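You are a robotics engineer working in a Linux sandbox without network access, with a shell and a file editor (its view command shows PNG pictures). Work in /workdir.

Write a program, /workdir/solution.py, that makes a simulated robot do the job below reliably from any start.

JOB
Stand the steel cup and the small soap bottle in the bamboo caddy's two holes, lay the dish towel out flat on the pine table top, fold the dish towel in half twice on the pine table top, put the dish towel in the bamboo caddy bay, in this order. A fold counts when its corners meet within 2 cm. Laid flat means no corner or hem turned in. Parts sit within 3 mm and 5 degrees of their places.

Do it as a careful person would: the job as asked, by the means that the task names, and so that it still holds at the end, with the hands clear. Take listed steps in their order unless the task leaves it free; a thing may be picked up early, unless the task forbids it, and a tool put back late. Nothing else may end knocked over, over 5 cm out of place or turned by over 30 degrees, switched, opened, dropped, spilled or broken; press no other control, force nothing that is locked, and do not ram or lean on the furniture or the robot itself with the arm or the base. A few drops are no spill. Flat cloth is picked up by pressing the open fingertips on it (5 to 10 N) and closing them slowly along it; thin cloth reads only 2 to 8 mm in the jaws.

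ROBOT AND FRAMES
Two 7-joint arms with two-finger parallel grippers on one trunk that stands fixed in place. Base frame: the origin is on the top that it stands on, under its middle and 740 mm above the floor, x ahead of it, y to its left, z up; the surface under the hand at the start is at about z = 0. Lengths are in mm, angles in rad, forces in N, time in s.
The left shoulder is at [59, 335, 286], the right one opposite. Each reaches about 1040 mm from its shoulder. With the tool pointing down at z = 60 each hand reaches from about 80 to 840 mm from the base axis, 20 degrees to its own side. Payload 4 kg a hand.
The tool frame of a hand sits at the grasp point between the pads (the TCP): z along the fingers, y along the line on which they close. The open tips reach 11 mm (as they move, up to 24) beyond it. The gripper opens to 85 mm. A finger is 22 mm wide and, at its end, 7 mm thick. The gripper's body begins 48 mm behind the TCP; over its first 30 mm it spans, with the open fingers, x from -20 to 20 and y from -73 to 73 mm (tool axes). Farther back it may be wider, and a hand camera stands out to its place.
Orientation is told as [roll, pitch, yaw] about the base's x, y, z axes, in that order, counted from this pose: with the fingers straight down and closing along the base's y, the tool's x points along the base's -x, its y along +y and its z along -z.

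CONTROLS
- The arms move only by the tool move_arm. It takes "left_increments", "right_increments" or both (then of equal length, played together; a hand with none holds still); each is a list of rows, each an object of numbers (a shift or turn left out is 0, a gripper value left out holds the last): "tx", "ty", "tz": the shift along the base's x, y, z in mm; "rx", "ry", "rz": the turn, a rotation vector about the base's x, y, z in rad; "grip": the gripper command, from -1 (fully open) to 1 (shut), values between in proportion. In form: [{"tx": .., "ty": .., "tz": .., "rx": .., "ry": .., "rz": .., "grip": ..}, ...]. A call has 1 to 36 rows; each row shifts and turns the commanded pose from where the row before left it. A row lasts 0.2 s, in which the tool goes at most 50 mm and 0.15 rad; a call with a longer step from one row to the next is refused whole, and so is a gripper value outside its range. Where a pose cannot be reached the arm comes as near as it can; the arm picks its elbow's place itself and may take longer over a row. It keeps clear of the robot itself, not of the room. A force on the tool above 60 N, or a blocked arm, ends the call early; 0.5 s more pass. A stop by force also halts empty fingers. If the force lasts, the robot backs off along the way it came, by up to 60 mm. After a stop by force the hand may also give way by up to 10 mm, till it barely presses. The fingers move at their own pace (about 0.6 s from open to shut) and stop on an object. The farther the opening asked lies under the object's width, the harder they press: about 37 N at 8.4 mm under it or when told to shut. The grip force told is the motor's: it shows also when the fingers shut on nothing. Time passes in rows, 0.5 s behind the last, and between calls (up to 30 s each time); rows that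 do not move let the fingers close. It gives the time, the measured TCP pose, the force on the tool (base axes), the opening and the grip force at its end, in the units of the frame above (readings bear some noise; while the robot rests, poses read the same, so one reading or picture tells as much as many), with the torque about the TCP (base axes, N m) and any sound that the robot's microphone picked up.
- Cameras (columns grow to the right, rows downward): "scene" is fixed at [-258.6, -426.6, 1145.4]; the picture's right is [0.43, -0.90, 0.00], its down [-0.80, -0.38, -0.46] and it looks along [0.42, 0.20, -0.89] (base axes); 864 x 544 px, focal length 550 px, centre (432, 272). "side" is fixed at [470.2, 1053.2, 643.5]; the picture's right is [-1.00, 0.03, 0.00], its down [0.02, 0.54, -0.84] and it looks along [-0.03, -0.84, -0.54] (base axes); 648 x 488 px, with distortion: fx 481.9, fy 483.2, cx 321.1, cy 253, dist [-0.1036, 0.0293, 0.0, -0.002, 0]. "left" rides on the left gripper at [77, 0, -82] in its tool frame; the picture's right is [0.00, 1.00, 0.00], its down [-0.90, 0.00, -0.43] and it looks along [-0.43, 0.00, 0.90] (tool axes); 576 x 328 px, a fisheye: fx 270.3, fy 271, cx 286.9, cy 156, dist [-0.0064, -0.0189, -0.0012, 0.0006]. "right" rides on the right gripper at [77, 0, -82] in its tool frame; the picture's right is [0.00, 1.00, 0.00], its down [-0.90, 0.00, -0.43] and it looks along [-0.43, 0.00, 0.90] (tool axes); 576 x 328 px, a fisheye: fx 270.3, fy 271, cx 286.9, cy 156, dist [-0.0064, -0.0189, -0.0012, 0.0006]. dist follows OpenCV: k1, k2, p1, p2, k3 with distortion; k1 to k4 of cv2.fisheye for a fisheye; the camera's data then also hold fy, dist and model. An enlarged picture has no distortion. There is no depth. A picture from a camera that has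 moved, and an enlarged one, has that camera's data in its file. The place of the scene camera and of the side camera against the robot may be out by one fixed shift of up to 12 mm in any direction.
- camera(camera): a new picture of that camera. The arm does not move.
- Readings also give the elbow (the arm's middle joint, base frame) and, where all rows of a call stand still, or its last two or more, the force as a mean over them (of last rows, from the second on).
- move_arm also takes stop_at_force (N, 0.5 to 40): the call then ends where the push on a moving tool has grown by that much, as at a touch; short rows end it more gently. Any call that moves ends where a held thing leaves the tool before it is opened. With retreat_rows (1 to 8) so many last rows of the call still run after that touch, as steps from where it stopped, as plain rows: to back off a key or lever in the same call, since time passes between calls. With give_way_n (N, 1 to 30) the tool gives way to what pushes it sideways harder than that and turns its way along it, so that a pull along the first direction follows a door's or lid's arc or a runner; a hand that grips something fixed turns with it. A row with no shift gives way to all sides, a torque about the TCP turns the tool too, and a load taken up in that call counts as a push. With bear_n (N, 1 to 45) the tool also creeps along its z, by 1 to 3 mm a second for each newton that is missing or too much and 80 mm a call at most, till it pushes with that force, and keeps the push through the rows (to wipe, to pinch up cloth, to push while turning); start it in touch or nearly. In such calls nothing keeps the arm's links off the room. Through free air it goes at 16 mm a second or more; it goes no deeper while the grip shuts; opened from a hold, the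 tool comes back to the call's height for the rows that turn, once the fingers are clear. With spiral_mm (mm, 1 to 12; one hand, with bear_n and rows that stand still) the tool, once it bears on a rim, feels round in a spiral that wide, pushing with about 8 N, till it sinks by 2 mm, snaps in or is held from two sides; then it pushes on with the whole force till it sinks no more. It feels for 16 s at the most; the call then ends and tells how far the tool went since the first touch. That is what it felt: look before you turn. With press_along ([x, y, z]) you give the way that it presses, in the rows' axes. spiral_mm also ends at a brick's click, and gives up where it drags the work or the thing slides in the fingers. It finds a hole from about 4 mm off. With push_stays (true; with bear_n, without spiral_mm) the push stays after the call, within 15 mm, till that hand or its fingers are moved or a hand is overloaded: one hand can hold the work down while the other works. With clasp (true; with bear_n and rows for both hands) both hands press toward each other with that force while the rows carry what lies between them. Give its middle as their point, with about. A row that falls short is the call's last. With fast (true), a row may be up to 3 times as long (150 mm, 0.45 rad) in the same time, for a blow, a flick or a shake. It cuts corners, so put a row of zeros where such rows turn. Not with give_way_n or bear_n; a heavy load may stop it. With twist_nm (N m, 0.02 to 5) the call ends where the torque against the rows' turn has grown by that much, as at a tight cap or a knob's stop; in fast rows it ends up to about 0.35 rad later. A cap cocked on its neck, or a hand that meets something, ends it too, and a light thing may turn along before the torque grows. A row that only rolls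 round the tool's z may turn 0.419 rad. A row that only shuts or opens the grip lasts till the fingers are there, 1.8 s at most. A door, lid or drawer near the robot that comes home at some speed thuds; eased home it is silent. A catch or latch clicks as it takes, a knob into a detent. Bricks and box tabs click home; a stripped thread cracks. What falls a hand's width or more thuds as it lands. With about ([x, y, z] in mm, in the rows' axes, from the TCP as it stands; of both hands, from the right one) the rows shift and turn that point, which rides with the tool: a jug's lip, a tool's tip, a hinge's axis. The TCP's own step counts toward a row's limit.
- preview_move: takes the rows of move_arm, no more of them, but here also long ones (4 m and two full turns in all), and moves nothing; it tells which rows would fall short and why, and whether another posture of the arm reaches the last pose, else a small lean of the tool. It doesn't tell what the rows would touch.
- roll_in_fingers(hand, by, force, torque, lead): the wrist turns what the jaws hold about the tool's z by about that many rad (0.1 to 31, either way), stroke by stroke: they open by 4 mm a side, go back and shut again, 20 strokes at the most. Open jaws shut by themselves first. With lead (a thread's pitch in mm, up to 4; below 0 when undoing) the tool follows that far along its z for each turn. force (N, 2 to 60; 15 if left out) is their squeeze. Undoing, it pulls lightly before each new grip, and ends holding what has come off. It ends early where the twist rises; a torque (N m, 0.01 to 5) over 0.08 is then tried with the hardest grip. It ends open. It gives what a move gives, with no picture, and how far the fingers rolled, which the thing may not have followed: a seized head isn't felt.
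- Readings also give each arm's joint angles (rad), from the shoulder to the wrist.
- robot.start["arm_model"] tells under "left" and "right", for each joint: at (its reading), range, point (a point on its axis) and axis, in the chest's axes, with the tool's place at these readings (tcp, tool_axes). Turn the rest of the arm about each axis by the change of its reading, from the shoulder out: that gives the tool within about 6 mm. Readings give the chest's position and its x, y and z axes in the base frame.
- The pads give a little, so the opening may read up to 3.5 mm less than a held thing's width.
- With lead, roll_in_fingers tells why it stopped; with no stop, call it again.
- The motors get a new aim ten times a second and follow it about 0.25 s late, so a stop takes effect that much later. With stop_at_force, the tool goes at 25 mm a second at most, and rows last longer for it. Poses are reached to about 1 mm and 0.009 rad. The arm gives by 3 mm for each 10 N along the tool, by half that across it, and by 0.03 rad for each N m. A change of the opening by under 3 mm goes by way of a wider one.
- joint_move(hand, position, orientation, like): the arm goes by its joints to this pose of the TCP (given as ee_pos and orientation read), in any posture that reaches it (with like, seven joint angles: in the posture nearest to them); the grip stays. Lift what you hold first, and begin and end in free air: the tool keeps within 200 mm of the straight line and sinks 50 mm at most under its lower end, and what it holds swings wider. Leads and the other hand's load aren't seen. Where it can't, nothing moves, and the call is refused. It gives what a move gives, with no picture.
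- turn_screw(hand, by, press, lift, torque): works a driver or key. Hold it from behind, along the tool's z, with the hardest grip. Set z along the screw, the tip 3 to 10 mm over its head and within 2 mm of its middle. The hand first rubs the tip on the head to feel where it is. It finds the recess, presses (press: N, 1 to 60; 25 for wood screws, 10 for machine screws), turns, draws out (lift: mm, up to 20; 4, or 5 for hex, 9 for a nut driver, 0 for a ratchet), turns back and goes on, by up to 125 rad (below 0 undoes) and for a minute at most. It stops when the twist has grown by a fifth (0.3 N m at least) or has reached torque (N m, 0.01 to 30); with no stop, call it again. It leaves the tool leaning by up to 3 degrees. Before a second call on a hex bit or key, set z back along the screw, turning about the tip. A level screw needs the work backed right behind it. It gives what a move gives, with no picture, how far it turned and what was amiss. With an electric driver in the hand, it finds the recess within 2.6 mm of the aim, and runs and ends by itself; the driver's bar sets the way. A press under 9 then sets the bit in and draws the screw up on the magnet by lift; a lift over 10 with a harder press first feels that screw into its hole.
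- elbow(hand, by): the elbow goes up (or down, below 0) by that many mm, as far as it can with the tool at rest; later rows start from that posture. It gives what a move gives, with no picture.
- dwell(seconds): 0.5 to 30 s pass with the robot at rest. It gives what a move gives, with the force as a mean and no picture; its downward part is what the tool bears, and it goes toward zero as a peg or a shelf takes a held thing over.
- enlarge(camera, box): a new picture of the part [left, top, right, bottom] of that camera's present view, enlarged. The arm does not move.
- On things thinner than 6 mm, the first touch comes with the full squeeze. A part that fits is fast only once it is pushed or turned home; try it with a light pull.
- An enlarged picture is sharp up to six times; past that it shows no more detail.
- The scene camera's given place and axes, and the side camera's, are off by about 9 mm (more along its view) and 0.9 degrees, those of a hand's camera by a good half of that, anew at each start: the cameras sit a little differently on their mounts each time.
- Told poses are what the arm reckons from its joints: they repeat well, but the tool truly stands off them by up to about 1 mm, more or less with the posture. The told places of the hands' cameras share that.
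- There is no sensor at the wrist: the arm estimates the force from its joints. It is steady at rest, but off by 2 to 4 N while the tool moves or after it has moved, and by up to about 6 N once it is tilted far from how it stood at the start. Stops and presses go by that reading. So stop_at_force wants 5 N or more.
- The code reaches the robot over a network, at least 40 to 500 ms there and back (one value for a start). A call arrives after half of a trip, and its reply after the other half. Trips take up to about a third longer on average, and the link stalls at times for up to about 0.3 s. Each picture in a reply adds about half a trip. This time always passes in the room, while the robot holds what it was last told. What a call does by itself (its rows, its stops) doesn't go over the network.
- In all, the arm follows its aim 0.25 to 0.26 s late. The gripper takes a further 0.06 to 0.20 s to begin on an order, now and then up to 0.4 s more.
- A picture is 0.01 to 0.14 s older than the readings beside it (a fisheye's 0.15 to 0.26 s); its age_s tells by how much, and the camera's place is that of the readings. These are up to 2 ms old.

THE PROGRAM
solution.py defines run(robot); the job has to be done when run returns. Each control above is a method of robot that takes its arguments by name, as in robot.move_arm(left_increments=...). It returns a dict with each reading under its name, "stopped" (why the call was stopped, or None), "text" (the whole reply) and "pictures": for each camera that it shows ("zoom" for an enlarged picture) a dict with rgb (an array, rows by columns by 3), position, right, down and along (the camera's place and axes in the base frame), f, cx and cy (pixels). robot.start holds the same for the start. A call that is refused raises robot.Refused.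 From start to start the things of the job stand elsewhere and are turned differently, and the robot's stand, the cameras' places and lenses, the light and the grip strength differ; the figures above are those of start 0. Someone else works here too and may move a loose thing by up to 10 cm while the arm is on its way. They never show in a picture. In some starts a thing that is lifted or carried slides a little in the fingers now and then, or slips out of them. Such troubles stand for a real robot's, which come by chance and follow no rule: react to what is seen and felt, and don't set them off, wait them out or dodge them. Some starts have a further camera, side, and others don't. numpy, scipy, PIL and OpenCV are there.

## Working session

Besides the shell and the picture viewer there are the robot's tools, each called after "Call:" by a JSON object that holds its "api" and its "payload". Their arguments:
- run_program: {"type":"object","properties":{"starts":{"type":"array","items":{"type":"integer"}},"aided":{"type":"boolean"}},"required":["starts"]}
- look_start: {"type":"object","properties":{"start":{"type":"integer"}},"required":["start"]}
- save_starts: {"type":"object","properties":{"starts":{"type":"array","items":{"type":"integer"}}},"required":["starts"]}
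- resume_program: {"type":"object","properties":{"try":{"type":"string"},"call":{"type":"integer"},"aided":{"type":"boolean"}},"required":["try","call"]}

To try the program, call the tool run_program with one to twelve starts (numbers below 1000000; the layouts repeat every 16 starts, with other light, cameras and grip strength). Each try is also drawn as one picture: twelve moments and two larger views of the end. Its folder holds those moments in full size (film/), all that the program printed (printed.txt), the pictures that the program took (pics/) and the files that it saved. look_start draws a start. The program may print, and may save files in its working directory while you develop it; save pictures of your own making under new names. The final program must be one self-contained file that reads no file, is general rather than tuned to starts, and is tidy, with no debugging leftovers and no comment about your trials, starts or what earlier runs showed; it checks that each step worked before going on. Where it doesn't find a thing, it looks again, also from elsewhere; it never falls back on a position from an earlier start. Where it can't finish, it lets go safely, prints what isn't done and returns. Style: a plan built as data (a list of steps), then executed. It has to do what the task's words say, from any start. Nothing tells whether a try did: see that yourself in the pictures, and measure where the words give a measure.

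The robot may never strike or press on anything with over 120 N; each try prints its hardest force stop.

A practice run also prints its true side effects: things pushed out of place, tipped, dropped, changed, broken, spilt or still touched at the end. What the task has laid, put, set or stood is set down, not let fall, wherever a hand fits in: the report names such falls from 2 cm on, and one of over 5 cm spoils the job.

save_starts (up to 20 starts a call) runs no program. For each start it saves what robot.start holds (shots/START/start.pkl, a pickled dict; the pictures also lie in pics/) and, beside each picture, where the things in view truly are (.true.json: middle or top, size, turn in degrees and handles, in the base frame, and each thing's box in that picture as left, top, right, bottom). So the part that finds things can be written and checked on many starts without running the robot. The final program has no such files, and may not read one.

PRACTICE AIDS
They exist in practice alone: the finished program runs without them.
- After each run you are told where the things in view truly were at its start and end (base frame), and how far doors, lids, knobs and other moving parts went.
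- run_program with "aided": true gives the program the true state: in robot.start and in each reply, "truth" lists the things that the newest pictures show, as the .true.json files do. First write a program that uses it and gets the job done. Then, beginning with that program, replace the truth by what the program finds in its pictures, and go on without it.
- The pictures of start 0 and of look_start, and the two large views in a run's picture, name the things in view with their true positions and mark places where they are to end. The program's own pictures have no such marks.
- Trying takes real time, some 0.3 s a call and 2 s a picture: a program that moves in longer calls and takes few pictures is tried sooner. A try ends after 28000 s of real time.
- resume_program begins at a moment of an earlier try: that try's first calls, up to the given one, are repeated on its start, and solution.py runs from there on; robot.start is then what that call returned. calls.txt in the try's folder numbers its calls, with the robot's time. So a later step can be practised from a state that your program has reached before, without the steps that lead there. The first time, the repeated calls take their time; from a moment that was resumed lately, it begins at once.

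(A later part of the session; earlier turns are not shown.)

```bash
cd /workdir; cat dev/p4_cloth.py dev/p5_eyes.py dev/p6_vessel.py
```

```text
# ---------------------------------------------------------------- seeing the towel

TOWEL_LENGTH, TOWEL_WIDTH = 411.0, 291.0
STRIPE_INSETS, STRIPE_HALF, STRIPE_PITCH = (21.0, 34.0), 7.0, 59.0


@dataclass
class Corner:
    """A corner of the towel; `long` and `short` run along its hems, and `blunt` of its point is missing."""
    p: np.ndarray
    long: np.ndarray
    short: np.ndarray
    score: float = 0.0
    blunt: float = 0.0
    sharp: float = 0.0


class Cloth:
    """The towel as seen from above: maps of where it is, and of its white stripes."""

    def __init__(self, views, room, z=2.0):
        self.grid = grid = Grid((60, room.right), (room.back + 12, room.right + 1260), 1.5)
        cover, white, core, weight = np.zeros((4,) + grid.xy.shape[:2], np.float32)
        for view in views:
            yellow, strength, _ = tints(view.rgb)
            free = view.read(cv2.erode(view.free(), np.ones((5, 5)), borderValue=0), grid.level(z))
            free = (free > 0.99) * np.maximum(-unit(grid.level(z) - view.position)[..., 2], 0) ** 4
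            free = (free / np.maximum(view.position[2], 50) ** 2).astype(np.float32)
            pale = ramp(strength, 0.75, 0.45)
            yellow = yellow + 0.15 * ramp(blur(view.rgb[..., 1], 0.8), 215, 240)
            cover += free * view.read(ramp(yellow - 0.02 - 0.16 * ramp(strength, 0.45, 1.1), -0.04, 0.08), grid.level(z))
            white += free * view.read(pale, grid.level(z))
            core += free * view.read(ramp(yellow, 0.25, 0.35) * (1 - pale), grid.level(z))
            weight += free
        self.seen = (weight > 0).astype(np.float32)
        cover, white, core = (layer / np.maximum(weight, 1e-12) for layer in (cover, white, core))
        core = ndimage.binary_opening(core > 0.5, np.ones((3, 3)))
        between = cv2.morphologyEx(core.astype(np.uint8), cv2.MORPH_CLOSE, (disc(12, grid.step) > 0).astype(np.uint8))
        cover = np.maximum(cover, between * (white > 0.3))
        near = cv2.distanceTransform((~core).astype(np.uint8), cv2.DIST_L2, 3) * grid.step < 18
        labels, count = ndimage.label(ndimage.binary_opening((cover > 0.5) & near, np.ones((3, 3))))
        sizes = np.bincount(labels[core], minlength=count + 1)[1:]
        self.mask = ndimage.binary_fill_holes(labels == 1 + np.argmax(sizes)) if count else labels > 0
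        self.area = self.mask.sum() * grid.step ** 2
        self.share = self.area / (TOWEL_LENGTH * TOWEL_WIDTH)
        self.cover = np.where(ndimage.binary_erosion(self.mask, iterations=2), 1,
                              cover * ndimage.binary_dilation(self.mask, iterations=2)).astype(np.float32)
        self.white = white * self.cover

    def middle(self):
        return self.grid.xy[self.mask].mean(axis=0)

    def outline(self):
        contour = max(cv2.findContours(self.mask.astype(np.uint8), cv2.RETR_EXTERNAL, cv2.CHAIN_APPROX_NONE)[0], key=len)
        return self.grid.place(contour[:, 0, ::-1])

    def cut_off(self):
        """The points of the outline beyond which nothing was seen."""
        outline = self.outline()
        inside = outline[:, 0] < self.grid.xy[-1, 0, 0] - 20
        return outline[inside & (self.grid.read(cv2.erode(self.seen, np.ones((7, 7))), outline) < 0.5)]

    def around(self, place, radius):
        return self.mask & (np.linalg.norm(self.grid.xy - place, axis=-1) < radius)

    def grain(self, region):
        """The direction in which the stripes mostly run in a region."""
        inside = region & ndimage.binary_erosion(self.mask, iterations=3)
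        along_x, along_y = (slope[inside] for slope in np.gradient(blur(self.white, 1.5)))
        return across(toward(np.angle(((along_x + 1j * along_y) ** 2).sum()) / 2))

    def tips(self):
        """The pointed places of the outline, each taken for a corner."""
        outline, tips = self.outline(), []
        crowd = self.grid.read(cv2.filter2D(self.cover, -1, disc(24, self.grid.step)), outline)
        pointed = (crowd < 0.42) & (crowd <= ndimage.minimum_filter1d(crowd, 25, mode="wrap"))
        for tip, share in sorted(zip(outline[pointed], crowd[pointed]), key=lambda pair: pair[1]):
            if all(dist(tip, other.p) > 25 for other in tips):
                near = self.around(tip, 50)
                inward, long = self.grid.xy[near].mean(axis=0) - tip, self.grain(near)
                long, short = (np.copysign(1, way @ inward) * way for way in (long, across(long)))
                corner = self.squared(tip, long, short)
                tips.append(corner if dist(corner.p, tip) < 25 else Corner(tip, long, short))
                tips[-1].sharp = float(0.42 - share)
        return tips

    def hems(self):
        """Pairs of tips, the left one first, each with a merit that tells how like the ends of a long hem they look."""
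        found = []
        for pair in combinations(sorted(self.tips(), key=lambda tip: -tip.p[1]), 2):
            span = pair[1].p - pair[0].p
            excess, ends = np.linalg.norm(span) - TOWEL_LENGTH - 10, []
            merit = -max(excess / 17, -excess / 150)
            for tip, long in zip(pair, (unit(span), -unit(span))):
                agrees = max(tip.long @ long, 0) ** 2
                merit += agrees * (1 + 3 * tip.score) + 3 * tip.sharp
                short = np.copysign(1, across(long) @ (tip.long + tip.short)) * across(long)
                ends.append(tip if agrees > 0.75 else Corner(tip.p, long, short))
            if np.linalg.norm(span) > 220:
                found.append((merit, ends))
        return found

    def sides(self, way=-LEFT):
        """The four outermost tips, as two pairs that share a long side and run this way, the pair on its right first."""
        outline, long = self.outline(), self.grain(self.mask)
        long = long * np.copysign(1, long @ way)
        return [[self.squared(outline[np.argmin(outline @ (along + short))], along, short) for along in (long, -long)]
                for short in (across(long), -across(long))]

    def squared(self, tip, long, short):
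        """The corner in which the two edges beside a tip meet, scored by the stripes next to it."""
        outline, lines = self.outline(), []
        off = outline - tip
        for along, aside in ((long, short), (short, long)):
            points = outline[(off @ along > 24) & (off @ along < 85) & (np.abs(off @ aside) < 0.5 * (off @ along) + 8)]
            if len(points) >= 10:
                line = cv2.fitLine(points.astype(np.float32), cv2.DIST_HUBER, 0, 0.01, 0.01)[:, 0].astype(float)
                lines.append((line[2:], line[:2] * np.sign(line[:2] @ along)))
        if len(lines) < 2 or abs(lines[0][1] @ lines[1][1]) > 0.6:
            return Corner(tip, long, short)
        (a, long), (b, short) = lines
        p = a + long * ((b - a) @ across(short)) / (long @ across(short))
        blunt = ((outline - p) @ unit(long + short))[np.linalg.norm(outline - p, axis=1) < 60].min(initial=60)
        score = max(self.striped(p, long, short, inset + shift, 112)
                    for inset in STRIPE_INSETS for shift in (-3, -1.5, 0, 1.5, 3))
        return Corner(p, long, short, score, float(blunt))

    def striped(self, p, long, short, inset, depth):
        """How well the stripes beside a corner match those of a hem that lies flat, from 0 to 1."""
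        u, v = np.arange(14, 42, 3.0), np.arange(1, depth, 1.0)
        white = self.grid.read(self.white, p + u[:, None, None] * long + v[:, None] * short).mean(axis=0)
        wanted = np.abs((v - inset + STRIPE_PITCH / 2) % STRIPE_PITCH - STRIPE_PITCH / 2) < STRIPE_HALF
        return float(np.minimum(white, wanted).sum() / np.maximum(white, wanted).sum())

    def spine(self, inset):
        """The points at which the flat towel's middle line is `inset` from its ends; it runs along a stripe's edge."""
        ends = [(a.p + b.p) / 2 for a, b in zip(*self.sides())]
        along = unit(ends[1] - ends[0])
        ahead, u, v = across(along), np.arange(-18, 19, 3.0), np.arange(-29, 30.0)

        def stripe_from(place):
            white = self.grid.read(self.white, place + u[:, None, None] * along + v[:, None] * ahead).mean(axis=0)
            return np.angle(white @ np.exp(2j * np.pi * v / STRIPE_PITCH)) * STRIPE_PITCH / (2 * np.pi)

        middle = np.mean([self.edge_at(np.mean(ends, axis=0), way) for way in (ahead, -ahead)], axis=0)
        beside = np.copysign(np.ptp(STRIPE_INSETS) / 2, stripe_from(middle))
        note("spine", np.round([stripe_from(p) for p in (middle, ends[0] + inset * along, ends[1] - inset * along)], 1))  # dev
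        return [p + (stripe_from(p) - beside) * ahead for p in (ends[0] + inset * along, ends[1] - inset * along)]

    def edge_at(self, place, outward):
        """Where the outline crosses the line through a place, farthest in this direction."""
        outline = self.outline()
        off = outline - place
        return place + outward * (off @ outward)[np.abs(off @ across(outward)) < 10].max(initial=0.0)

    def shift_to(self, later, place, radius=45.0, most=14.0, stripes=False):
        """How the outline near a place, and the stripes if asked, have shifted in a later look; None if not found again."""
        if later.area < 300:
            return None
        shifts, misses = Grid((-most, -most), (most + 1, most + 1), 1.0).xy.reshape(-1, 2), []
        for then, now in ((self.mask, later.mask), (self.white > 0.5, later.white > 0.5))[:1 + stripes]:
            points = self.grid.xy[then ^ ndimage.binary_erosion(then)]
            points = points[np.linalg.norm(points - place, axis=1) < radius]
            points = points[later.grid.read(cv2.erode(later.seen, np.ones((9, 9))), points) > 0.5]
            away = ndimage.distance_transform_edt(now == ndimage.binary_erosion(now), later.grid.step)
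            misses += [later.grid.read(np.minimum(away, 8).astype(np.float32), point + shifts) for point in points]
        if len(misses) < 12:
            return np.zeros(2)
        misses = np.mean(misses, axis=0) + 0.5 * np.linalg.norm(shifts, axis=1) / most
        return shifts[np.argmin(misses)] if misses.min() < 4.5 else None

    def box(self):
        """The middle, the length and the width of the smallest rectangle round the towel, and the direction of its length."""
        middle, size, angle = cv2.minAreaRect(self.outline().astype(np.float32))
        along = toward(np.radians(angle + 90 * (size[1] > size[0])))
        return np.array(middle), max(size), min(size), along * np.copysign(1, -along[1])

    def lag(self, corner):
        """How far from a folded towel's end the top layer's first stripe stops or bends; the layer below has its own elsewhere."""
        u, v = np.arange(0, 76.0), np.arange(4, 56.0)
        white = self.grid.read(self.white, corner.p + u[:, None, None] * corner.long + v[:, None] * corner.short)
        stripe = white[48:].mean(axis=0)
        alike = np.minimum(white, stripe).sum(axis=1) / np.maximum(np.maximum(white, stripe).sum(axis=1), 1)
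        return float(u[:48][alike[:48] < 0.55].max(initial=0))
# ---------------------------------------------------------------- looking

HEADINGS = (0.0, 0.5, -0.5, 1.0, -1.0, 1.5, -1.5, 2.0, -2.0)


class Eyes:
    """Takes pictures with the hands' cameras."""

    def __init__(self, body):
        self.body = body
        self.offsets = {hand: [] for hand in HANDS}
        height, width = body.robot.start["pictures"]["left"]["rgb"].shape[:2]
        self.box = [(width - height) // 2, 0, (width + height) // 2, height]

    def picture(self, hand):
        body, offsets = self.body, self.offsets[hand]
        view = View(body.robot.enlarge(camera=hand, box=self.box)["pictures"]["zoom"], gap=body.gap(hand))
        if len(offsets) < 3 and view.gap > FULL_GAP - 2:
            offset = mount_offset(view)
            if offset is not None:
                offsets.append(offset)
        view.mount(self.offset(hand))
        return view

    def first_views(self):
        """The hands' wide pictures from the start."""
        for hand in HANDS:
            self.picture(hand)
        return [View(self.body.robot.start["pictures"][hand], self.offset(hand), self.body.gap(hand)) for hand in HANDS]

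    def offset(self, hand):
        return np.median(self.offsets[hand], axis=0) if self.offsets[hand] else np.zeros(6)

    def look_round(self, hand, spot, height):
        """A picture from above, taken from the side that leaves the arm most at ease."""
        shoulder = self.body.chains[hand].points[1, :2]
        headings = sorted(np.arange(-np.pi, np.pi, np.pi / 8),
                          key=lambda h: abs(dist(spot - (0.3 * height + 170) * toward(h), shoulder) - 430))
        return self.look(hand, spot, height, headings[:8])

    def look(self, hand, spot, height, headings=HEADINGS):
        """A picture from above, with the spot in the middle of what the fingers leave free."""
        def poses():
            for tilt, z in ((0.0, height), (-0.25, height), (0.25, height), (0.0, 0.8 * height)):
                for heading in headings:
                    R = grip_frame(heading, CAMERA_TILT + tilt)
                    camera = at(spot - z * np.tan(0.29 + tilt) * toward(heading), z)
                    yield Pose(camera - R @ CAMERA_PLACE, R, FULL_GAP)

        if not self.body.go_to_any(hand, poses()):
            raise Trouble(f"the {hand} hand cannot look at {np.round(spot)}")
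        return self.picture(hand)


SEARCH_SPOTS = ((-330, 230), (-600, 130), (-120, 170), (-480, 330), (-330, 520), (-680, 260), (-330, 90))
CADDY_LOOKS = (((-110, 0), 280), ((-40, 0), 380), ((40, 0), 400), ((-130, -30), 330))


class Site:
    """What is known of the room, the caddy and the vessels; SEARCH_SPOTS count from the room's corner."""

    def __init__(self, body, eyes):
        self.body, self.eyes = body, eyes
        self.caddy, self.empty, self.views = None, [CUP, BOTTLE], []
        self.places, self.lost_near = {}, {}

    def survey(self):
        """Finds the walls, then the caddy and the vessels."""
        body = self.body
        if not self.views:
            self.views = [(view, 4) for view in self.eyes.first_views()]
        self.views.append((View(body.robot.camera(camera="scene")["pictures"]["scene"]), 0.4))
        walls = find_walls(self.views)
        if None in walls:
            raise Trouble("the walls behind the table do not show")
        body.room = Room(walls[0] - 12, walls[1] + 15)
        for hand, chain in body.chains.items():
            body.room.put(hand + " pillar", chain.points[1], chain.points[1, 2] + 55, rounding=50)
        views = self.search(self.knows_all)
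        walls = find_walls(self.views + [(view, 8) for view in views])
        body.room.back, body.room.right = walls[0] - 8, walls[1] + 8
        self.inspect_caddy()

    def knows_all(self):
        return self.caddy is not None and len(self.places) == 2

    def search(self, found, near=()):
        """Looks from place after place for the caddy and for the vessels that are missing, till `found()`."""
        room, views = self.body.room, []
        for spot in [*near, *(np.add(spot, (room.back, room.right)) for spot in SEARCH_SPOTS)]:
            try:
                views.append(self.eyes.look_round("right", spot, 360))
            except Trouble:
                continue
            for vessel in self.empty:
                place = None if vessel in self.places else find_vessel(views[-1], vessel, room)
                if place is not None:
                    self.note_vessel(vessel, place)
            if not self.caddy:
                self.note_caddy(find_caddy(views))
            if found():
                return views
        missing = [vessel.name for vessel in self.empty if vessel not in self.places] + ["caddy"] * (not self.caddy)
        raise Trouble("not found: " + ", ".join(missing))

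    def note_vessel(self, vessel, place, foot=0.0):
        if place is None:
            self.lost_near[vessel] = self.places.pop(vessel)
            del self.body.room.things[vessel.name]
        else:
            self.places[vessel] = place
            self.body.room.put(vessel.name, place, foot + vessel.height, rounding=vessel.radius)

    def note_caddy(self, caddy):
        if caddy:
            self.caddy = caddy
            self.body.room.put("caddy", caddy.middle, CADDY_TOP, CADDY_HALF, toward(caddy.yaw))
            for vessel in {CUP, BOTTLE} - set(self.empty):
                self.note_vessel(vessel, caddy.place(vessel.hole), CADDY_FLOOR)

    @contextmanager
    def caddy_open(self):
        """Lets the hands into the caddy, which otherwise counts as a solid block."""
        del self.body.room.things["caddy"]
        try:
            yield
        finally:
            self.note_caddy(self.caddy)

    def locate(self, vessel):
        if vessel not in self.places:
            self.search(lambda: vessel in self.places, [self.lost_near[vessel]])
            self.inspect_caddy()
        return self.places[vessel]

    def stands_in_hole(self, vessel):
        """Looks whether a vessel stands in its hole, a second time if it does not seem to."""
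        self.empty = [other for other in self.empty if other is not vessel]
        self.note_caddy(self.caddy)
        for looks in (CADDY_LOOKS, CADDY_LOOKS[::-1]):
            with suppress(Trouble):
                view, hole = self.inspect_caddy(looks), self.caddy.place(vessel.hole)
                seen = fit_vessel(view, vessel, hole, 9, CADDY_FLOOR)
                note("confirm", vessel.name, seen is not None and seen - hole)  # dev
                if seen is not None and dist(seen, hole) < 6:
                    return True
        self.empty.append(vessel)
        self.note_vessel(vessel, None)
        return False

    def inspect_caddy(self, looks=CADDY_LOOKS):
        """Takes the caddy's exact place afresh; gives the picture that shows it."""
        for local, height in looks:
            view = self.eyes.look_round("right", self.caddy.place(local), height)
            caddy = fit_caddy(view, self.caddy, self.empty)
            if not caddy:
                self.note_caddy(find_caddy([view], None if len(self.empty) == 2 else self.caddy.yaw))
                caddy = fit_caddy(view, self.caddy, self.empty)
            if caddy:
                self.note_caddy(caddy)
                return view
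        raise Trouble("the caddy's edges do not show")
# ---------------------------------------------------------------- standing the cup and the bottle in the caddy

LOW_CARRY, SWUNG_CARRY, HIGH_CARRY, HOVER = 58.0, 74.0, 140.0, 38.0
LEANS = (0.0, 0.3, -0.3, 0.6, 0.9, -0.6)


@dataclass
class Hold:
    """How the hand stands to an upright vessel."""
    vessel: Vessel
    heading: float
    lean: float

    def pose(self, xy, foot, gap=None):
        return Pose(at(xy, foot + self.vessel.grip_height), grip_frame(self.heading, self.lean), gap)

    def over(self, xy, foot=0.0, gap=None):
        return self.pose(xy, foot + self.vessel.height - self.vessel.grip_height + HOVER, gap)

    def taking(self, xy, height=SWUNG_CARRY):
        return [self.over(xy, 0, FULL_GAP), self.pose(xy, 0), self.pose(xy, height, 0)]

    def placing(self, xy, height=SWUNG_CARRY):
        return [self.pose(xy, height, 0), self.pose(xy, CADDY_FLOOR),
                self.pose(xy, CADDY_FLOOR, 2 * self.vessel.radius + 16), self.over(xy, CADDY_FLOOR)]

    def load(self):
        """A ball round the vessel's lower part, in the tool's frame."""
        return np.r_[-(self.vessel.grip_height - 20) * grip_frame(0, self.lean)[2], self.vessel.radius + 7]


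class Porter:
    """Stands the vessels in their holes."""

    def __init__(self, site):
        self.site, self.body, self.eyes, self.hand = site, site.body, site.eyes, "right"

    def merit(self, path):
        return self.body.best_posture(self.hand, path[:1], path[1:])[0]

    def holds(self, vessel, lean, path):
        """The few holds with which the arm has most room for a path, each with its merit."""
        holds = [Hold(vessel, heading, lean) for heading in np.arange(-np.pi, np.pi, np.pi / 12)]
        rated = [(self.merit(path(hold)), hold) for hold in holds]
        rated.sort(key=lambda entry: abs(entry[1].heading + 0.4) - min(entry[0], 18))
        return [entry for entry in rated[:6] if entry[0] > 2]

    def arc(self, start, end, vessel):
        """A pose between two others, on an arc round the shoulder; None if the vessel would not pass there."""
        shoulder, between = self.body.chains[self.hand].points[1, :2], blend(start, end, 2)[0]
        radius = (dist(start.p[:2], shoulder) + dist(end.p[:2], shoulder)) / 2
        between.p[:2] = shoulder + radius * unit(between.p[:2] - shoulder)
        feet = np.array([[pose.p] for pose in densify([start, between, end], 15)])
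        feet[..., 2] += vessel.radius - vessel.grip_height
        return between if self.body.room.clearance(feet, np.array([vessel.radius]), vessel.name).min() > 10 else None

    def plan(self, vessel, place, hole):
        """The holds at both ends and the level way between them; no way where the arm has to change its posture."""
        best = (0, None)
        for lean in LEANS:
            pairs = list(product(self.holds(vessel, lean, lambda hold: hold.taking(place)),
                                 self.holds(vessel, lean, lambda hold: hold.placing(hole))))
            pairs.sort(key=lambda pair: abs(pair[0][1].heading - pair[1][1].heading))
            for (first_merit, first), (last_merit, last) in pairs[:8]:
                options = [(min(first_merit, last_merit, 18) / 2, (first, [], last))]
                for height in (LOW_CARRY, HIGH_CARRY):
                    taking, placing = first.taking(place, height), last.placing(hole, height)
                    between = self.arc(taking[-1], placing[0], vessel)
                    if between:
                        merit = self.merit([*taking, between, *placing])
                        options.append((merit, (first, [taking[-1], between, placing[0]], last)))
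                        break
                best = max(best, *options, key=lambda option: option[0])
                if best[0] >= 12:
                    return best[1]
        if best[1] is None:
            raise Trouble(f"the {vessel.name} is out of reach")
        return best[1]

    def stand(self, vessel):
        """Takes a vessel to its hole."""
        body, site = self.body, self.site
        place, hole = site.locate(vessel), site.caddy.place(vessel.hole)
        body.target = vessel.name
        first, way, last = self.plan(vessel, place, hole)
        try:
            place = self.grasp(first, place, [*way, *last.placing(hole)] if way else first.taking(place)[2:])
            self.lift(way[0].p[2] if way else vessel.grip_height + SWUNG_CARRY)
            self.check_grip(vessel)
            self.carry(way, last, hole)
            self.check_grip(vessel)
            self.insert(last, hole)
        except Trouble:
            if 6 < body.gap(self.hand) < 2 * vessel.radius + 4:
                self.put_back(first, place)
            raise
        finally:
            self.let_go(first)

    def check_grip(self, vessel):
        if abs(self.body.gap(self.hand) - 2 * vessel.radius + 1) > 4:
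            raise Trouble(f"the {vessel.name} is not firmly in the fingers")

    def grasp(self, hold, place, later):
        """Grips the vessel after a close look at it; gives its exact place."""
        body, hand, vessel = self.body, self.hand, hold.vessel
        body.reach(hand, [hold.over(place, 0, FULL_GAP)], [hold.pose(place, 0), *later])
        seen = fit_vessel(self.eyes.picture(hand), vessel, place, 24)
        self.site.note_vessel(vessel, seen)
        if seen is None or dist(seen, place) > 9:
            raise Trouble(f"the {vessel.name} has moved")
        body.move({hand: [hold.over(seen)]})
        stopped = body.move({hand: [hold.pose(seen, 0)]}, stride=10, stop_at_force=8)
        self.site.note_vessel(vessel, None)
        if stopped:
            raise Trouble(f"the hand met something on its way down to the {vessel.name}")
        body.set_gap([hand], 0)
        self.check_grip(vessel)
        return seen

    def lift(self, z):
        self.body.move({self.hand: [self.body.pose(self.hand).at_height(z)]}, stride=20, rest=1)

    def carry(self, way, hold, goal):
        """Brings the lifted vessel over the goal, along the level way if there is one."""
        body, hand = self.body, self.hand
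        if way:
            body.move({hand: way[1:]}, stride=30)
        else:
            body.chains[hand].load = hold.load()
            body.reach(hand, [hold.pose(goal, SWUNG_CARRY)], [hold.pose(goal, LOW_CARRY)])
            body.chains[hand].load = NO_LOAD
        body.move({hand: [hold.pose(goal, LOW_CARRY)]}, stride=25, rest=1)

    def put_back(self, hold, place):
        """Sets what is still in the fingers down where it came from."""
        body, hand = self.body, self.hand
        if dist(body.pose(hand).p[:2], place) > 30:
            self.lift(hold.vessel.grip_height + SWUNG_CARRY + 20)
            self.carry([], hold, place)
        body.move({hand: [body.pose(hand).at_height(hold.vessel.grip_height - 8)]}, stride=5, stop_at_force=6)

    def insert(self, hold, hole):
        """Lowers the vessel till it touches, and feels for the hole if it stands on the rim."""
        body, hand = self.body, self.hand

        def on_rim():
            return body.pose(hand).p[2] - hold.vessel.grip_height > CADDY_TOP - 12

        body.move({hand: [hold.pose(hole, -4)]}, stride=5, stop_at_force=6)
        if on_rim():
            body.play({hand: [STILL] * 3}, bear_n=8, spiral_mm=7, press_along=[0, 0, -1])
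            body.move({hand: [body.pose(hand).at_height(hold.vessel.grip_height - 4)]}, stride=5, stop_at_force=6)
        if on_rim():
            raise Trouble(f"the {hold.vessel.name} does not go into its hole")

    def let_go(self, hold):
        """Opens the fingers and lifts them clear of the vessel."""
        body, hand = self.body, self.hand
        body.chains[hand].load = NO_LOAD
        if body.gap(hand) < 2 * hold.vessel.radius + 10:
            body.set_gap([hand], 2 * hold.vessel.radius + 16)
        here = body.pose(hand)
        body.move({hand: [here.at_height(max(here.p[2], hold.over(here.p, CADDY_FLOOR).p[2]))]}, stride=20)
        body.set_gap([hand], FULL_GAP)
        body.target = None
```

```bash
cd /workdir; cat dev/p7_towel.py
```

```text
# ---------------------------------------------------------------- holding cloth

CORNER_INSET, RISE, LAYER = 38.0, 70.0, 2.0
SWEEP_GAP, SWEEP_LENGTH = 48.0, 62.0


def tips_at(xy, z, R, gap=0.0):
    """The pose that has the fingertips over a point, with their lowest edge at the height z."""
    tilt = 8 * abs(R[2, 0]) + (gap / 2 + 5) * abs(R[2, 1])
    return Pose(at(xy, z + tilt) - tip_reach(gap) * R[:, 2], R, gap)


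def levelled(R):
    """The upright frame nearest to this one."""
    axis = np.cross(R[:, 2], -UP)
    return turn(unit(axis) * np.arccos(np.clip(-R[2, 2], -1, 1))) @ R


def with_rise(poses):
    return [*poses, poses[-1].shifted(RISE * UP, FULL_GAP)]


def drawn_out(pose, gap):
    return pose.shifted(-45 * pose.R[:, 2], gap)


def sweeping(xy, way, z, R, lean):
    """Poses in which the hinder one of the open fingers strokes a turned-back hem out along `way`."""
    return [tips_at(xy, z, R, SWEEP_GAP), tips_at(xy + way, z, tipped(R, way, lean), SWEEP_GAP)]


@dataclass(frozen=True)
class Bite:
    """How far inside an edge the inner finger comes down, and how wide the fingers stand.

    The outer finger stands lower by `step`; the hand follows it by the share `follow` of its closing.
    """
    depth: float
    gap: float
    step: float = 0.0
    follow: float = 0.0


HEM_BITE, TOP_BITE, MIDDLE_BITE = Bite(42, 48), Bite(52, 44), Bite(22, 44)


@dataclass
class Pinch:
    """A hold across an edge or a line of the cloth."""
    hand: str
    edge: np.ndarray
    inward: np.ndarray
    heading: float
    lean: float
    bite: Bite

    def middle(self, gap=0.0):
        bite = self.bite
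        return self.edge + (bite.depth - bite.gap / 2 + bite.follow * (bite.gap - gap) / 2) * self.inward

    def closing(self, gap, z=0.0):
        R = tipped(grip_frame(self.heading, self.lean), self.inward, self.bite.step / (max(gap, 14) + 7))
        return tips_at(self.middle(gap), z, R, gap)

    def approach(self):
        down = self.closing(self.bite.gap)
        return [down.shifted(-95 * down.R[:, 2], FULL_GAP), down.shifted(18 * UP, down.gap), down]

    def turned(self, inward):
        """The upright frame in which the held cloth runs from the fingers in this direction."""
        return grip_frame(self.heading + wrap(bearing(inward) - bearing(self.inward)))


SQUARE = ((0, 0), (0, 0.25), (0, -0.25), (0, 0.5), (0, -0.5))
ASKEW = ((0.35, 0.3), (-0.35, 0.3), (0.35, -0.3), (-0.35, -0.3), (0.35, 0.55), (-0.35, 0.55))


def pinches(hand, edge, inward, bite, stances=SQUARE + ASKEW):
    """The ways of pinching an edge at a point, the squarest first."""
    for skew, lean in stances:
        angle = bearing(inward) + skew
        for heading in sorted(wrap(angle + np.array([-0.5, 0.5]) * np.pi), key=lambda h: abs(h - 0.3 * SIDES[hand])):
            yield Pinch(hand, edge, toward(angle), heading, lean, bite)


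class ClothHands:
    """Looks at the towel, pinches it and lets it go."""

    def __init__(self, site):
        self.site, self.body, self.eyes = site, site.body, site.eyes
        self.spot, self.cloth, self.seen_from = None, None, None
        self.in_doubt = dict.fromkeys(HANDS, False)
        self.rounds = 0

    @property
    def home(self):
        """The middle of the near hem of the towel where it is laid out."""
        beside_caddy = self.site.caddy.place(CADDY_HALF * [[1, 1], [1, -1], [-1, 1], [-1, -1]])[:, 1].max()
        return np.array([min(self.body.room.back - TOWEL_WIDTH - 80, 320.0), max(beside_caddy + TOWEL_LENGTH / 2 + 60, 0.0)])

    def park(self, hand, farther=0.0):
        """Takes a hand out of the way, to its own side."""
        body, here, middle = self.body, self.body.pose(hand), self.home[1] + SIDES[hand] * farther
        if SIDES[hand] * (here.p[1] - middle) > 290 and here.p[2] > 150:
            return
        headings = sorted(HEADINGS, key=lambda h: abs(wrap(h - bearing(here.R[:, 0]))))
        if not body.go_to_any(hand, (Pose(np.array([x, middle + SIDES[hand] * y, 180.0]),
                                          tipped(grip_frame(heading), AHEAD, 0.2), FULL_GAP)
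                                     for heading, y, x in product(headings, (310, 360), (460, 400, 520)))):
            raise Trouble(f"the {hand} hand finds no place to wait")

    def rough_spots(self):
        """Places at which to look for the towel, the likeliest first."""
        room = self.body.room
        if self.spot is not None:
            yield self.spot
        cloth = Cloth([View(self.body.robot.camera(camera="scene")["pictures"]["scene"])], room)
        if cloth.area > 1500:
            yield cloth.middle()
        for behind, beside in product((280, 480), (950, 650, 350)):
            yield np.array([room.back - behind, room.right + beside])

    def survey(self, height=410.0):
        """Looks at the towel from above, from more places if it does not show whole, unless it was just looked at."""
        if self.seen_from is self.body.state:
            return self.cloth
        for spot in self.rough_spots():
            hand, views = "left" if spot[1] > self.home[1] - 170 else "right", []
            self.park(other_hand(hand))
            for _ in range(4):
                views.append(self.eyes.look(hand, spot, height))
                cloth = Cloth(views, self.body.room)
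                hidden = cloth.cut_off() if cloth.area > 3000 else []
                if len(hidden) < 4:
                    break
                spot = hidden[np.argmax(np.linalg.norm(hidden - spot, axis=1))]
                spot = spot + 90 * unit(cloth.middle() - spot)
            if cloth.area > 3000:
                self.spot, self.cloth, self.seen_from = cloth.middle(), cloth, self.body.state
                return cloth
        raise Trouble("the towel is not in sight")

    def holds(self, hand):
        return 0.6 < self.body.gap(hand) < 25

    def check_holds(self, hands):
        if not all(self.holds(hand) for hand in hands):
            raise Trouble("the towel is not in the fingers")

    def tips(self, hand):
        here = self.body.pose(hand)
        return here.p + tip_reach(self.body.gap(hand)) * here.R[:, 2]

    def plan(self, hand, ways):
        """Of the ways (pinch, poses after it, ...), the first with room for the arm; None if there is none."""
        plan = self.body.choose(hand, ((way[0].approach(), with_rise(way[1]), way) for way in ways), enough=12)
        return plan and plan[2]

    def touch(self, hand, down):
        """Lowers the fingertips onto the table or the cloth."""
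        self.body.move({hand: [down.shifted(18 * UP, down.gap)]}, stride=30)
        if not self.body.move({hand: [down.shifted(-8 * UP)]}, stride=5, stop_at_force=6):
            raise Trouble("the fingertips met no table")

    def set_on(self, pinch, later, stripes=False, doubting=True):
        """Sets the open fingers on the place of a pinch after a close look at it; gives how far off it lay."""
        body, hand = self.body, pinch.hand
        body.reach(hand, pinch.approach(), with_rise(later))
        shift = self.cloth.shift_to(Cloth([self.eyes.picture(hand)], body.room), pinch.edge, stripes=stripes)
        note("take", hand, pinch.edge.round(), round(pinch.heading, 1), pinch.lean, shift)  # dev
        self.in_doubt[hand] = doubting and shift is None and not self.in_doubt[hand]
        if self.in_doubt[hand]:
            raise Trouble("the towel seems to have moved")
        shift = np.zeros(2) if shift is None else shift
        pinch.edge = pinch.edge + shift
        self.touch(hand, pinch.approach()[-1])
        return shift

    def close(self, *held, force=7):
        """Closes the fingers slowly while they bear on the cloth, and lifts them a little."""
        rows = {}
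        for pinch in held:
            poses = [pinch.closing(gap) for gap in np.linspace(pinch.bite.gap, 0, 10)]
            rows[pinch.hand] = [STILL] + [{**row_between(a, b), "tz": 0.0} for a, b in zip(poses, poses[1:])]
        self.body.play(rows, bear_n=force, press_along=[0, 0, -1])
        self.body.play({hand: [{"tz": 6.0}, {"tz": 6.0}, STILL] for hand in rows})
        note("gap", [self.body.gap(hand) for hand in rows])  # dev
        self.check_holds(rows)

    def open(self, hands, gap):
        self.body.play({hand: [{"grip": grip_for(step)} for step in np.linspace(0, gap, 5)[1:]] for hand in hands})

    def release(self, hands, sweepers=(), way=None, z=3.5):
        """Opens the fingers and rises; the hands among `sweepers` first stroke the held edge out."""
        body, places = self.body, {hand: self.tips(hand)[:2] for hand in hands}
        self.open(hands, SWEEP_GAP)
        if sweepers:
            watch("opened", hands[0])  # dev
            body.move_somehow([{hand: [with_rise(sweeping(places[hand], way, z, body.pose(hand).R, lean))
                                       for lean in (0.45, 0.3, 0.15, 0.0)] for hand in sweepers}], 2, stride=8)
        self.rise(hands)

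    def draw_out(self, hands, gap):
        """Opens the fingers a little and draws them off the cloth along their length."""
        self.open(hands, gap)
        self.body.move({hand: [drawn_out(self.body.pose(hand), gap)] for hand in hands}, stride=10)

    def rise(self, hands):
        body = self.body
        body.move({hand: [body.pose(hand).shifted(35 * UP), body.pose(hand).shifted(RISE * UP, FULL_GAP)]
                   for hand in hands}, stride=25)

    def let_go(self):
        """Sets down whatever the hands still hold, and lifts them clear."""
        body = self.body
        holding = [hand for hand in HANDS if self.holds(hand)]
        for hand in holding:
            if self.site.caddy.in_bay(self.tips(hand)[:2]) > -40 and self.tips(hand)[2] < 90:
                body.move({hand: [body.pose(hand).shifted((90 - self.tips(hand)[2]) * UP)]}, stride=20)
        if any(self.tips(hand)[2] > 30 for hand in holding):
            def lowered(hand, ahead):
                xy, R = self.tips(hand)[:2], body.pose(hand).R
                if ahead:
                    xy = self.home + [ahead, xy[1] - self.home[1] if len(holding) > 1 else SIDES[hand] * 150]
                return [[tips_at(xy, z, frame) for z in heights] for heights in ([8], [90, 8]) for frame in (levelled(R), R)]

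            body.move_somehow(({hand: lowered(hand, ahead) for hand in holding} for ahead in (80, 170, 0)), stride=25)
        for hand in sorted(HANDS, key=lambda hand: -body.pose(hand).p[2]):
            here = body.pose(hand)
            if body.gap(hand) < FULL_GAP - 5 or here.p[2] < 80:
                tops = [here.at_height(max(here.p[2], z)).shifted(at(aside * unit(self.home + [140, 0] - here.p[:2]), 0))
                        for aside, z in product((0, 60), (110, 170))]
                body.move_somehow([{hand: [[Pose(here.p, here.R, gap)] * 3 + [top, Pose(top.p, top.R, FULL_GAP)]
                                           for gap, top in product((max(body.gap(hand), 45), 15), tops)]}])


# ---------------------------------------------------------------- spreading the towel

HANG_HEIGHT, HALF_HEM, PULL = TOWEL_WIDTH + 15, TOWEL_LENGTH / 2 - CORNER_INSET, 400.0
MOST_ROUNDS, FUSSY_LAYS = 24, 2


def hem_point(cloth, corner):
    """The point of the long hem at which a corner is held."""
    line = corner.p + CORNER_INSET * corner.long + np.arange(-30, 75, 1.5)[:, None] * corner.short
    return line[np.argmax(cloth.grid.read(cloth.cover, line) > 0.5)]


def turns_over(hand, corner):
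    """Whether the towel is turned over when this hand lays it out by this corner."""
    return SIDES[hand] * (across(corner.long) @ corner.short) < 0


def flaw(cloth):
    """How far the towel is from lying flat; below 1 no corner or hem is turned in."""
    sides = cloth.sides()
    corners = [*sides[0], *sides[1]]
    return max((1 - cloth.share) / 0.03,
               (TOWEL_WIDTH - min(dist(a.p, b.p) for a, b in zip(*sides))) / 10,
               (TOWEL_LENGTH - min(dist(a.p, b.p) for a, b in sides)) / 14,
               max(corner.blunt for corner in corners) / 8,
               (0.85 - min(corner.score for corner in corners)) / 0.3)


class Spreader:
    """Lays the towel out flat."""

    def __init__(self, hands):
        self.hands, self.body, self.flips = hands, hands.body, 0

    def lies_flat(self):
        """Whether the towel lies flat at its place; after many lays a corner with a set crease is let pass."""
        cloth = self.hands.survey()
        in_place = dist(cloth.middle(), self.hands.home + [TOWEL_WIDTH / 2, 0]) < 60 and abs(cloth.box()[3][0]) < 0.22
        return in_place and flaw(cloth) < V["fuss"] + 0.8 * np.clip(self.flips - FUSSY_LAYS + 1, 0, 3)

    def spread(self):
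        """Lays the towel out by the ends of a hem, again and again; where that gets no further, pulls at it."""
        hands, laid, best, vain, self.flips = self.hands, False, 0.0, 0, 0
        hands.rounds += 1
        for _ in range(MOST_ROUNDS):
            cloth = hands.survey()
            watch("spread", cloth)  # dev
            if self.lies_flat():
                return
            vain = vain + 1 if cloth.share < min(best + 0.04, 0.92) else 0
            best = max(best, cloth.share)
            if cloth.share < 0.32 or vain > (cloth.share > 0.6):
                hems, best = [], 0.0
            elif cloth.share > 0.8:
                hems = cloth.sides()[::-1 if laid else 1]
                self.flips += laid
            else:
                hems = [ends for _, ends in sorted(cloth.hems(), key=self.liking)[:-4:-1]]
            bite = TOP_BITE if hems and is_strip(cloth) and self.body.random.random() < 0.8 else HEM_BITE
            try:
                laid = False
                if self.fetch(cloth):
                    best, vain = 0.0, 0
                    continue
                laid = any(self.lay(ends, bite) for ends in (cloth.sides() if bite is TOP_BITE else hems))
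                if not laid:
                    self.pull(cloth)
            except Trouble as trouble:
                note("TROUBLE", trouble)  # dev
                best -= 0.05
                hands.let_go()
        raise Trouble("the towel does not lie flat")

    def liking(self, hem):
        """The merit of a hem for laying the towel out; some chance in it keeps a vain try from being repeated."""
        merit, ends = hem
        return merit - 0.4 * sum(turns_over(*pair) for pair in zip(HANDS, ends)) + 0.5 * self.body.random.random()

    def fetch(self, cloth):
        """Draws the towel out of the caddy's bay by its top layer; False if it does not lie there."""
        hands, hand, grid = self.hands, "right", cloth.grid
        depth = np.minimum(ndimage.distance_transform_edt(cloth.mask, grid.step), hands.site.caddy.in_bay(grid.xy) - 30)
        if depth.max() < 12:
            return False
        place = self.body.random.choice(grid.xy[depth > 0.7 * depth.max()])

        def plans():
            for beyond, inward in product((200, 100), (LEFT, AHEAD)):
                goal = hands.home + [150, beyond]
                for pinch in pinches(hand, place, inward, MIDDLE_BITE, SQUARE):
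                    marks = ((place, 60), (place + 50 * LEFT, 140), ((place + goal) / 2, 140), (goal - 40 * LEFT, 40), (goal, 8))
                    yield pinch, [tips_at(xy, z, grip_frame(pinch.heading, pinch.lean)) for xy, z in marks]

        hands.park(other_hand(hand), 170)
        with hands.site.caddy_open():
            plan = hands.plan(hand, plans())
            if not plan:
                raise Trouble("the towel in the bay is out of reach")
            note("fetch", place.round(), plan[1][-1].p.round())  # dev
            hands.set_on(*plan, doubting=False)
            hands.close(plan[0])
            self.body.move({hand: plan[1]}, stride=25)
        hands.spot = hands.tips(hand)[:2] - 150 * LEFT
        hands.release([hand])
        return True

    def pull(self, cloth):
        """Draws a tip at the side of a heap across the table, which opens the heap."""
        hands, middle, home, outline = self.hands, cloth.middle(), self.hands.home, cloth.outline()
        chance = self.body.random
        side = "right" if middle[1] > home[1] + 60 else "left"
        way = unit(home + [160, 380 if side == "left" else -200] - middle)
        goal = middle + min(PULL, (middle[1] - home[1] + 200) / abs(way[1]) if side == "right" else np.inf) * way
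        length = unit(np.subtract(*max(combinations(outline[::12], 2), key=lambda ends: dist(*ends))))
        aside = unit(2 * np.copysign(1, across(length) @ way) * across(length) + way)
        tips = sorted(cloth.tips(), key=lambda tip: 40 * chance.random() - tip.p @ aside - 60 * tip.score)
        holds = [(hem_point(cloth, tip), tip.short) for tip in tips if (tip.p - middle) @ aside > 15]
        holds.insert(min(len(holds), chance.integers(3)), (outline[np.argmax(outline @ aside)], -aside))
        holds.append((outline[np.argmax(outline @ way)], -way))
        bite = Bite(chance.uniform(42, 52), 54)

        def plans(hand, hold):
            for pinch in pinches(hand, *hold, bite):
                frame = pinch.turned(pinch.inward - way)
                yield pinch, [pinch.closing(0, 40), tips_at((pinch.middle() + goal) / 2, 90, frame),
                              tips_at(goal - 40 * way, 40, frame), tips_at(goal, 8, frame)]

        for hold, hand in product(holds, (side, other_hand(side))):
            hands.park(other_hand(hand), 170 * (side == "right"))
            plan = hands.plan(hand, plans(hand, hold))
            if plan:
                break
        else:
            raise Trouble("no side of the towel is in reach")
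        note("pull", hand, goal.round())  # dev
        hands.set_on(*plan, doubting=False)
        hands.close(plan[0])
        self.body.move({hand: plan[1]}, stride=25)
        hands.release([hand])
        hands.spot = goal - 200 * way

    def laying(self, hand, heading, half, leans):
        """Poses that hang the towel before the wall, draw it toward the robot onto the table and sweep its hem out."""
        end, y = self.hands.home + [HEM_BITE.depth, SIDES[hand] * half]
        far, (high, low, last) = min(end + TOWEL_WIDTH + 60, self.body.room.back - 32), leans
        marks = ((far - 30, HANG_HEIGHT + 10, high), (far, HANG_HEIGHT - 20, high), (end + 50, 25, low + 0.2), (end, 8, low))
        poses = [tips_at((x, y), z, tipped(grip_frame(heading), AHEAD, angle)) for x, z, angle in marks]
        return poses + sweeping(np.array([end, y]), -SWEEP_LENGTH * AHEAD, 3.5, poses[-1].R, last)

    def layings(self, hand, heading, half):
        for low, last, high in product((0.0, -0.15, -0.3, -0.45), (0.0, 0.2), (1.05, 0.85, 1.2)):
            yield with_rise(self.laying(hand, heading, half, (high, low, last)))

    def plan_hang(self, hand, corner, half, over, bite):
        """A pinch at a corner, the poses after it and the heading at which to hold the hem; None if out of reach."""
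        def plans():
            for pinch in pinches(hand, hem_point(self.hands.cloth, corner), corner.short, bite):
                heading = -SIDES[hand] * np.pi / 2 * np.sign(toward(pinch.heading) @ corner.long)
                lifted = tips_at(over + [0, SIDES[hand] * half], HANG_HEIGHT, tipped(grip_frame(heading), AHEAD, 0.9))
                for leans in ((1.05, 0.0, 0.0), (1.05, -0.15, 0.2)):
                    yield pinch, [pinch.closing(0, 50), lifted, *self.laying(hand, heading, HALF_HEM, leans)], heading

        return self.hands.plan(hand, plans())

    def pinch_hem(self, ends, half, bite):
        """Pinches two tips; gives each hand's plan, or None if the tips are out of reach."""
        hands, cloth = self.hands, self.hands.cloth
        hands.park("left")
        at_wall = np.array([self.body.room.back - 70, hands.home[1]])
        trailing = np.minimum(2 * cloth.middle() - (ends[0].p + ends[1].p) / 2, [at_wall[0], np.inf])
        for share in (0.9, 0.6, 0.3, 0.0):
            over = at_wall + share * (trailing - at_wall)
            plans = {hand: self.plan_hang(hand, corner, half, over, bite) for hand, corner in zip(HANDS, ends)}
            if all(plans.values()):
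                break
        else:
            return None
        hands.set_on(*plans["left"][:2])
        plans["right"] = self.plan_hang("right", ends[1], half, over, bite)
        if not plans["right"]:
            hands.rise(["left"])
            return None
        hands.set_on(*plans["right"][:2])
        hands.close(*(plan[0] for plan in plans.values()))
        return plans

    def lay(self, ends, bite):
        """Lifts the towel by two tips, draws the hem between them taut and lays it out; False if they are out of reach."""
        hands, body = self.hands, self.body
        points = [hem_point(hands.cloth, corner) for corner in ends]
        half = min(dist(*points) / 2, HALF_HEM) - 12
        plans = points[0][1] - points[1][1] > 120 and self.pinch_hem(ends, half, bite)
        if not plans:
            return False
        note("lay", [hand for hand, corner in zip(HANDS, ends) if turns_over(hand, corner)], bite.depth)  # dev
        for lifts in (2, 1):
            ways = {hand: [[*plan[1][:lifts], *way] for way in self.layings(hand, plan[2], half)] for hand, plan in plans.items()}
            if body.try_moves(ways, lifts + 1, stride=30):
                break
        else:
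            raise Trouble("the arms have no room to lift the towel")
        body.move({hand: [body.pose(hand).shifted([0, SIDES[hand] * (HALF_HEM + 22 - half), 0])] for hand in HANDS},
                  stride=4, stop_at_force=5.5)
        hands.check_holds(HANDS)
        half = (hands.tips("left")[1] - hands.tips("right")[1]) / 2 - 3
        note("taut", round(2 * half + 6))  # dev
        body.move_somehow([{hand: (way[1:] for way in self.layings(hand, plan[2], half)) for hand, plan in plans.items()}],
                          3, stride=20)
        hands.release(HANDS, [hand for hand, corner in zip(HANDS, ends) if turns_over(hand, corner)], -SWEEP_LENGTH * AHEAD)
        hands.spot = hands.home + [TOWEL_WIDTH / 2, 0]
        return True
```

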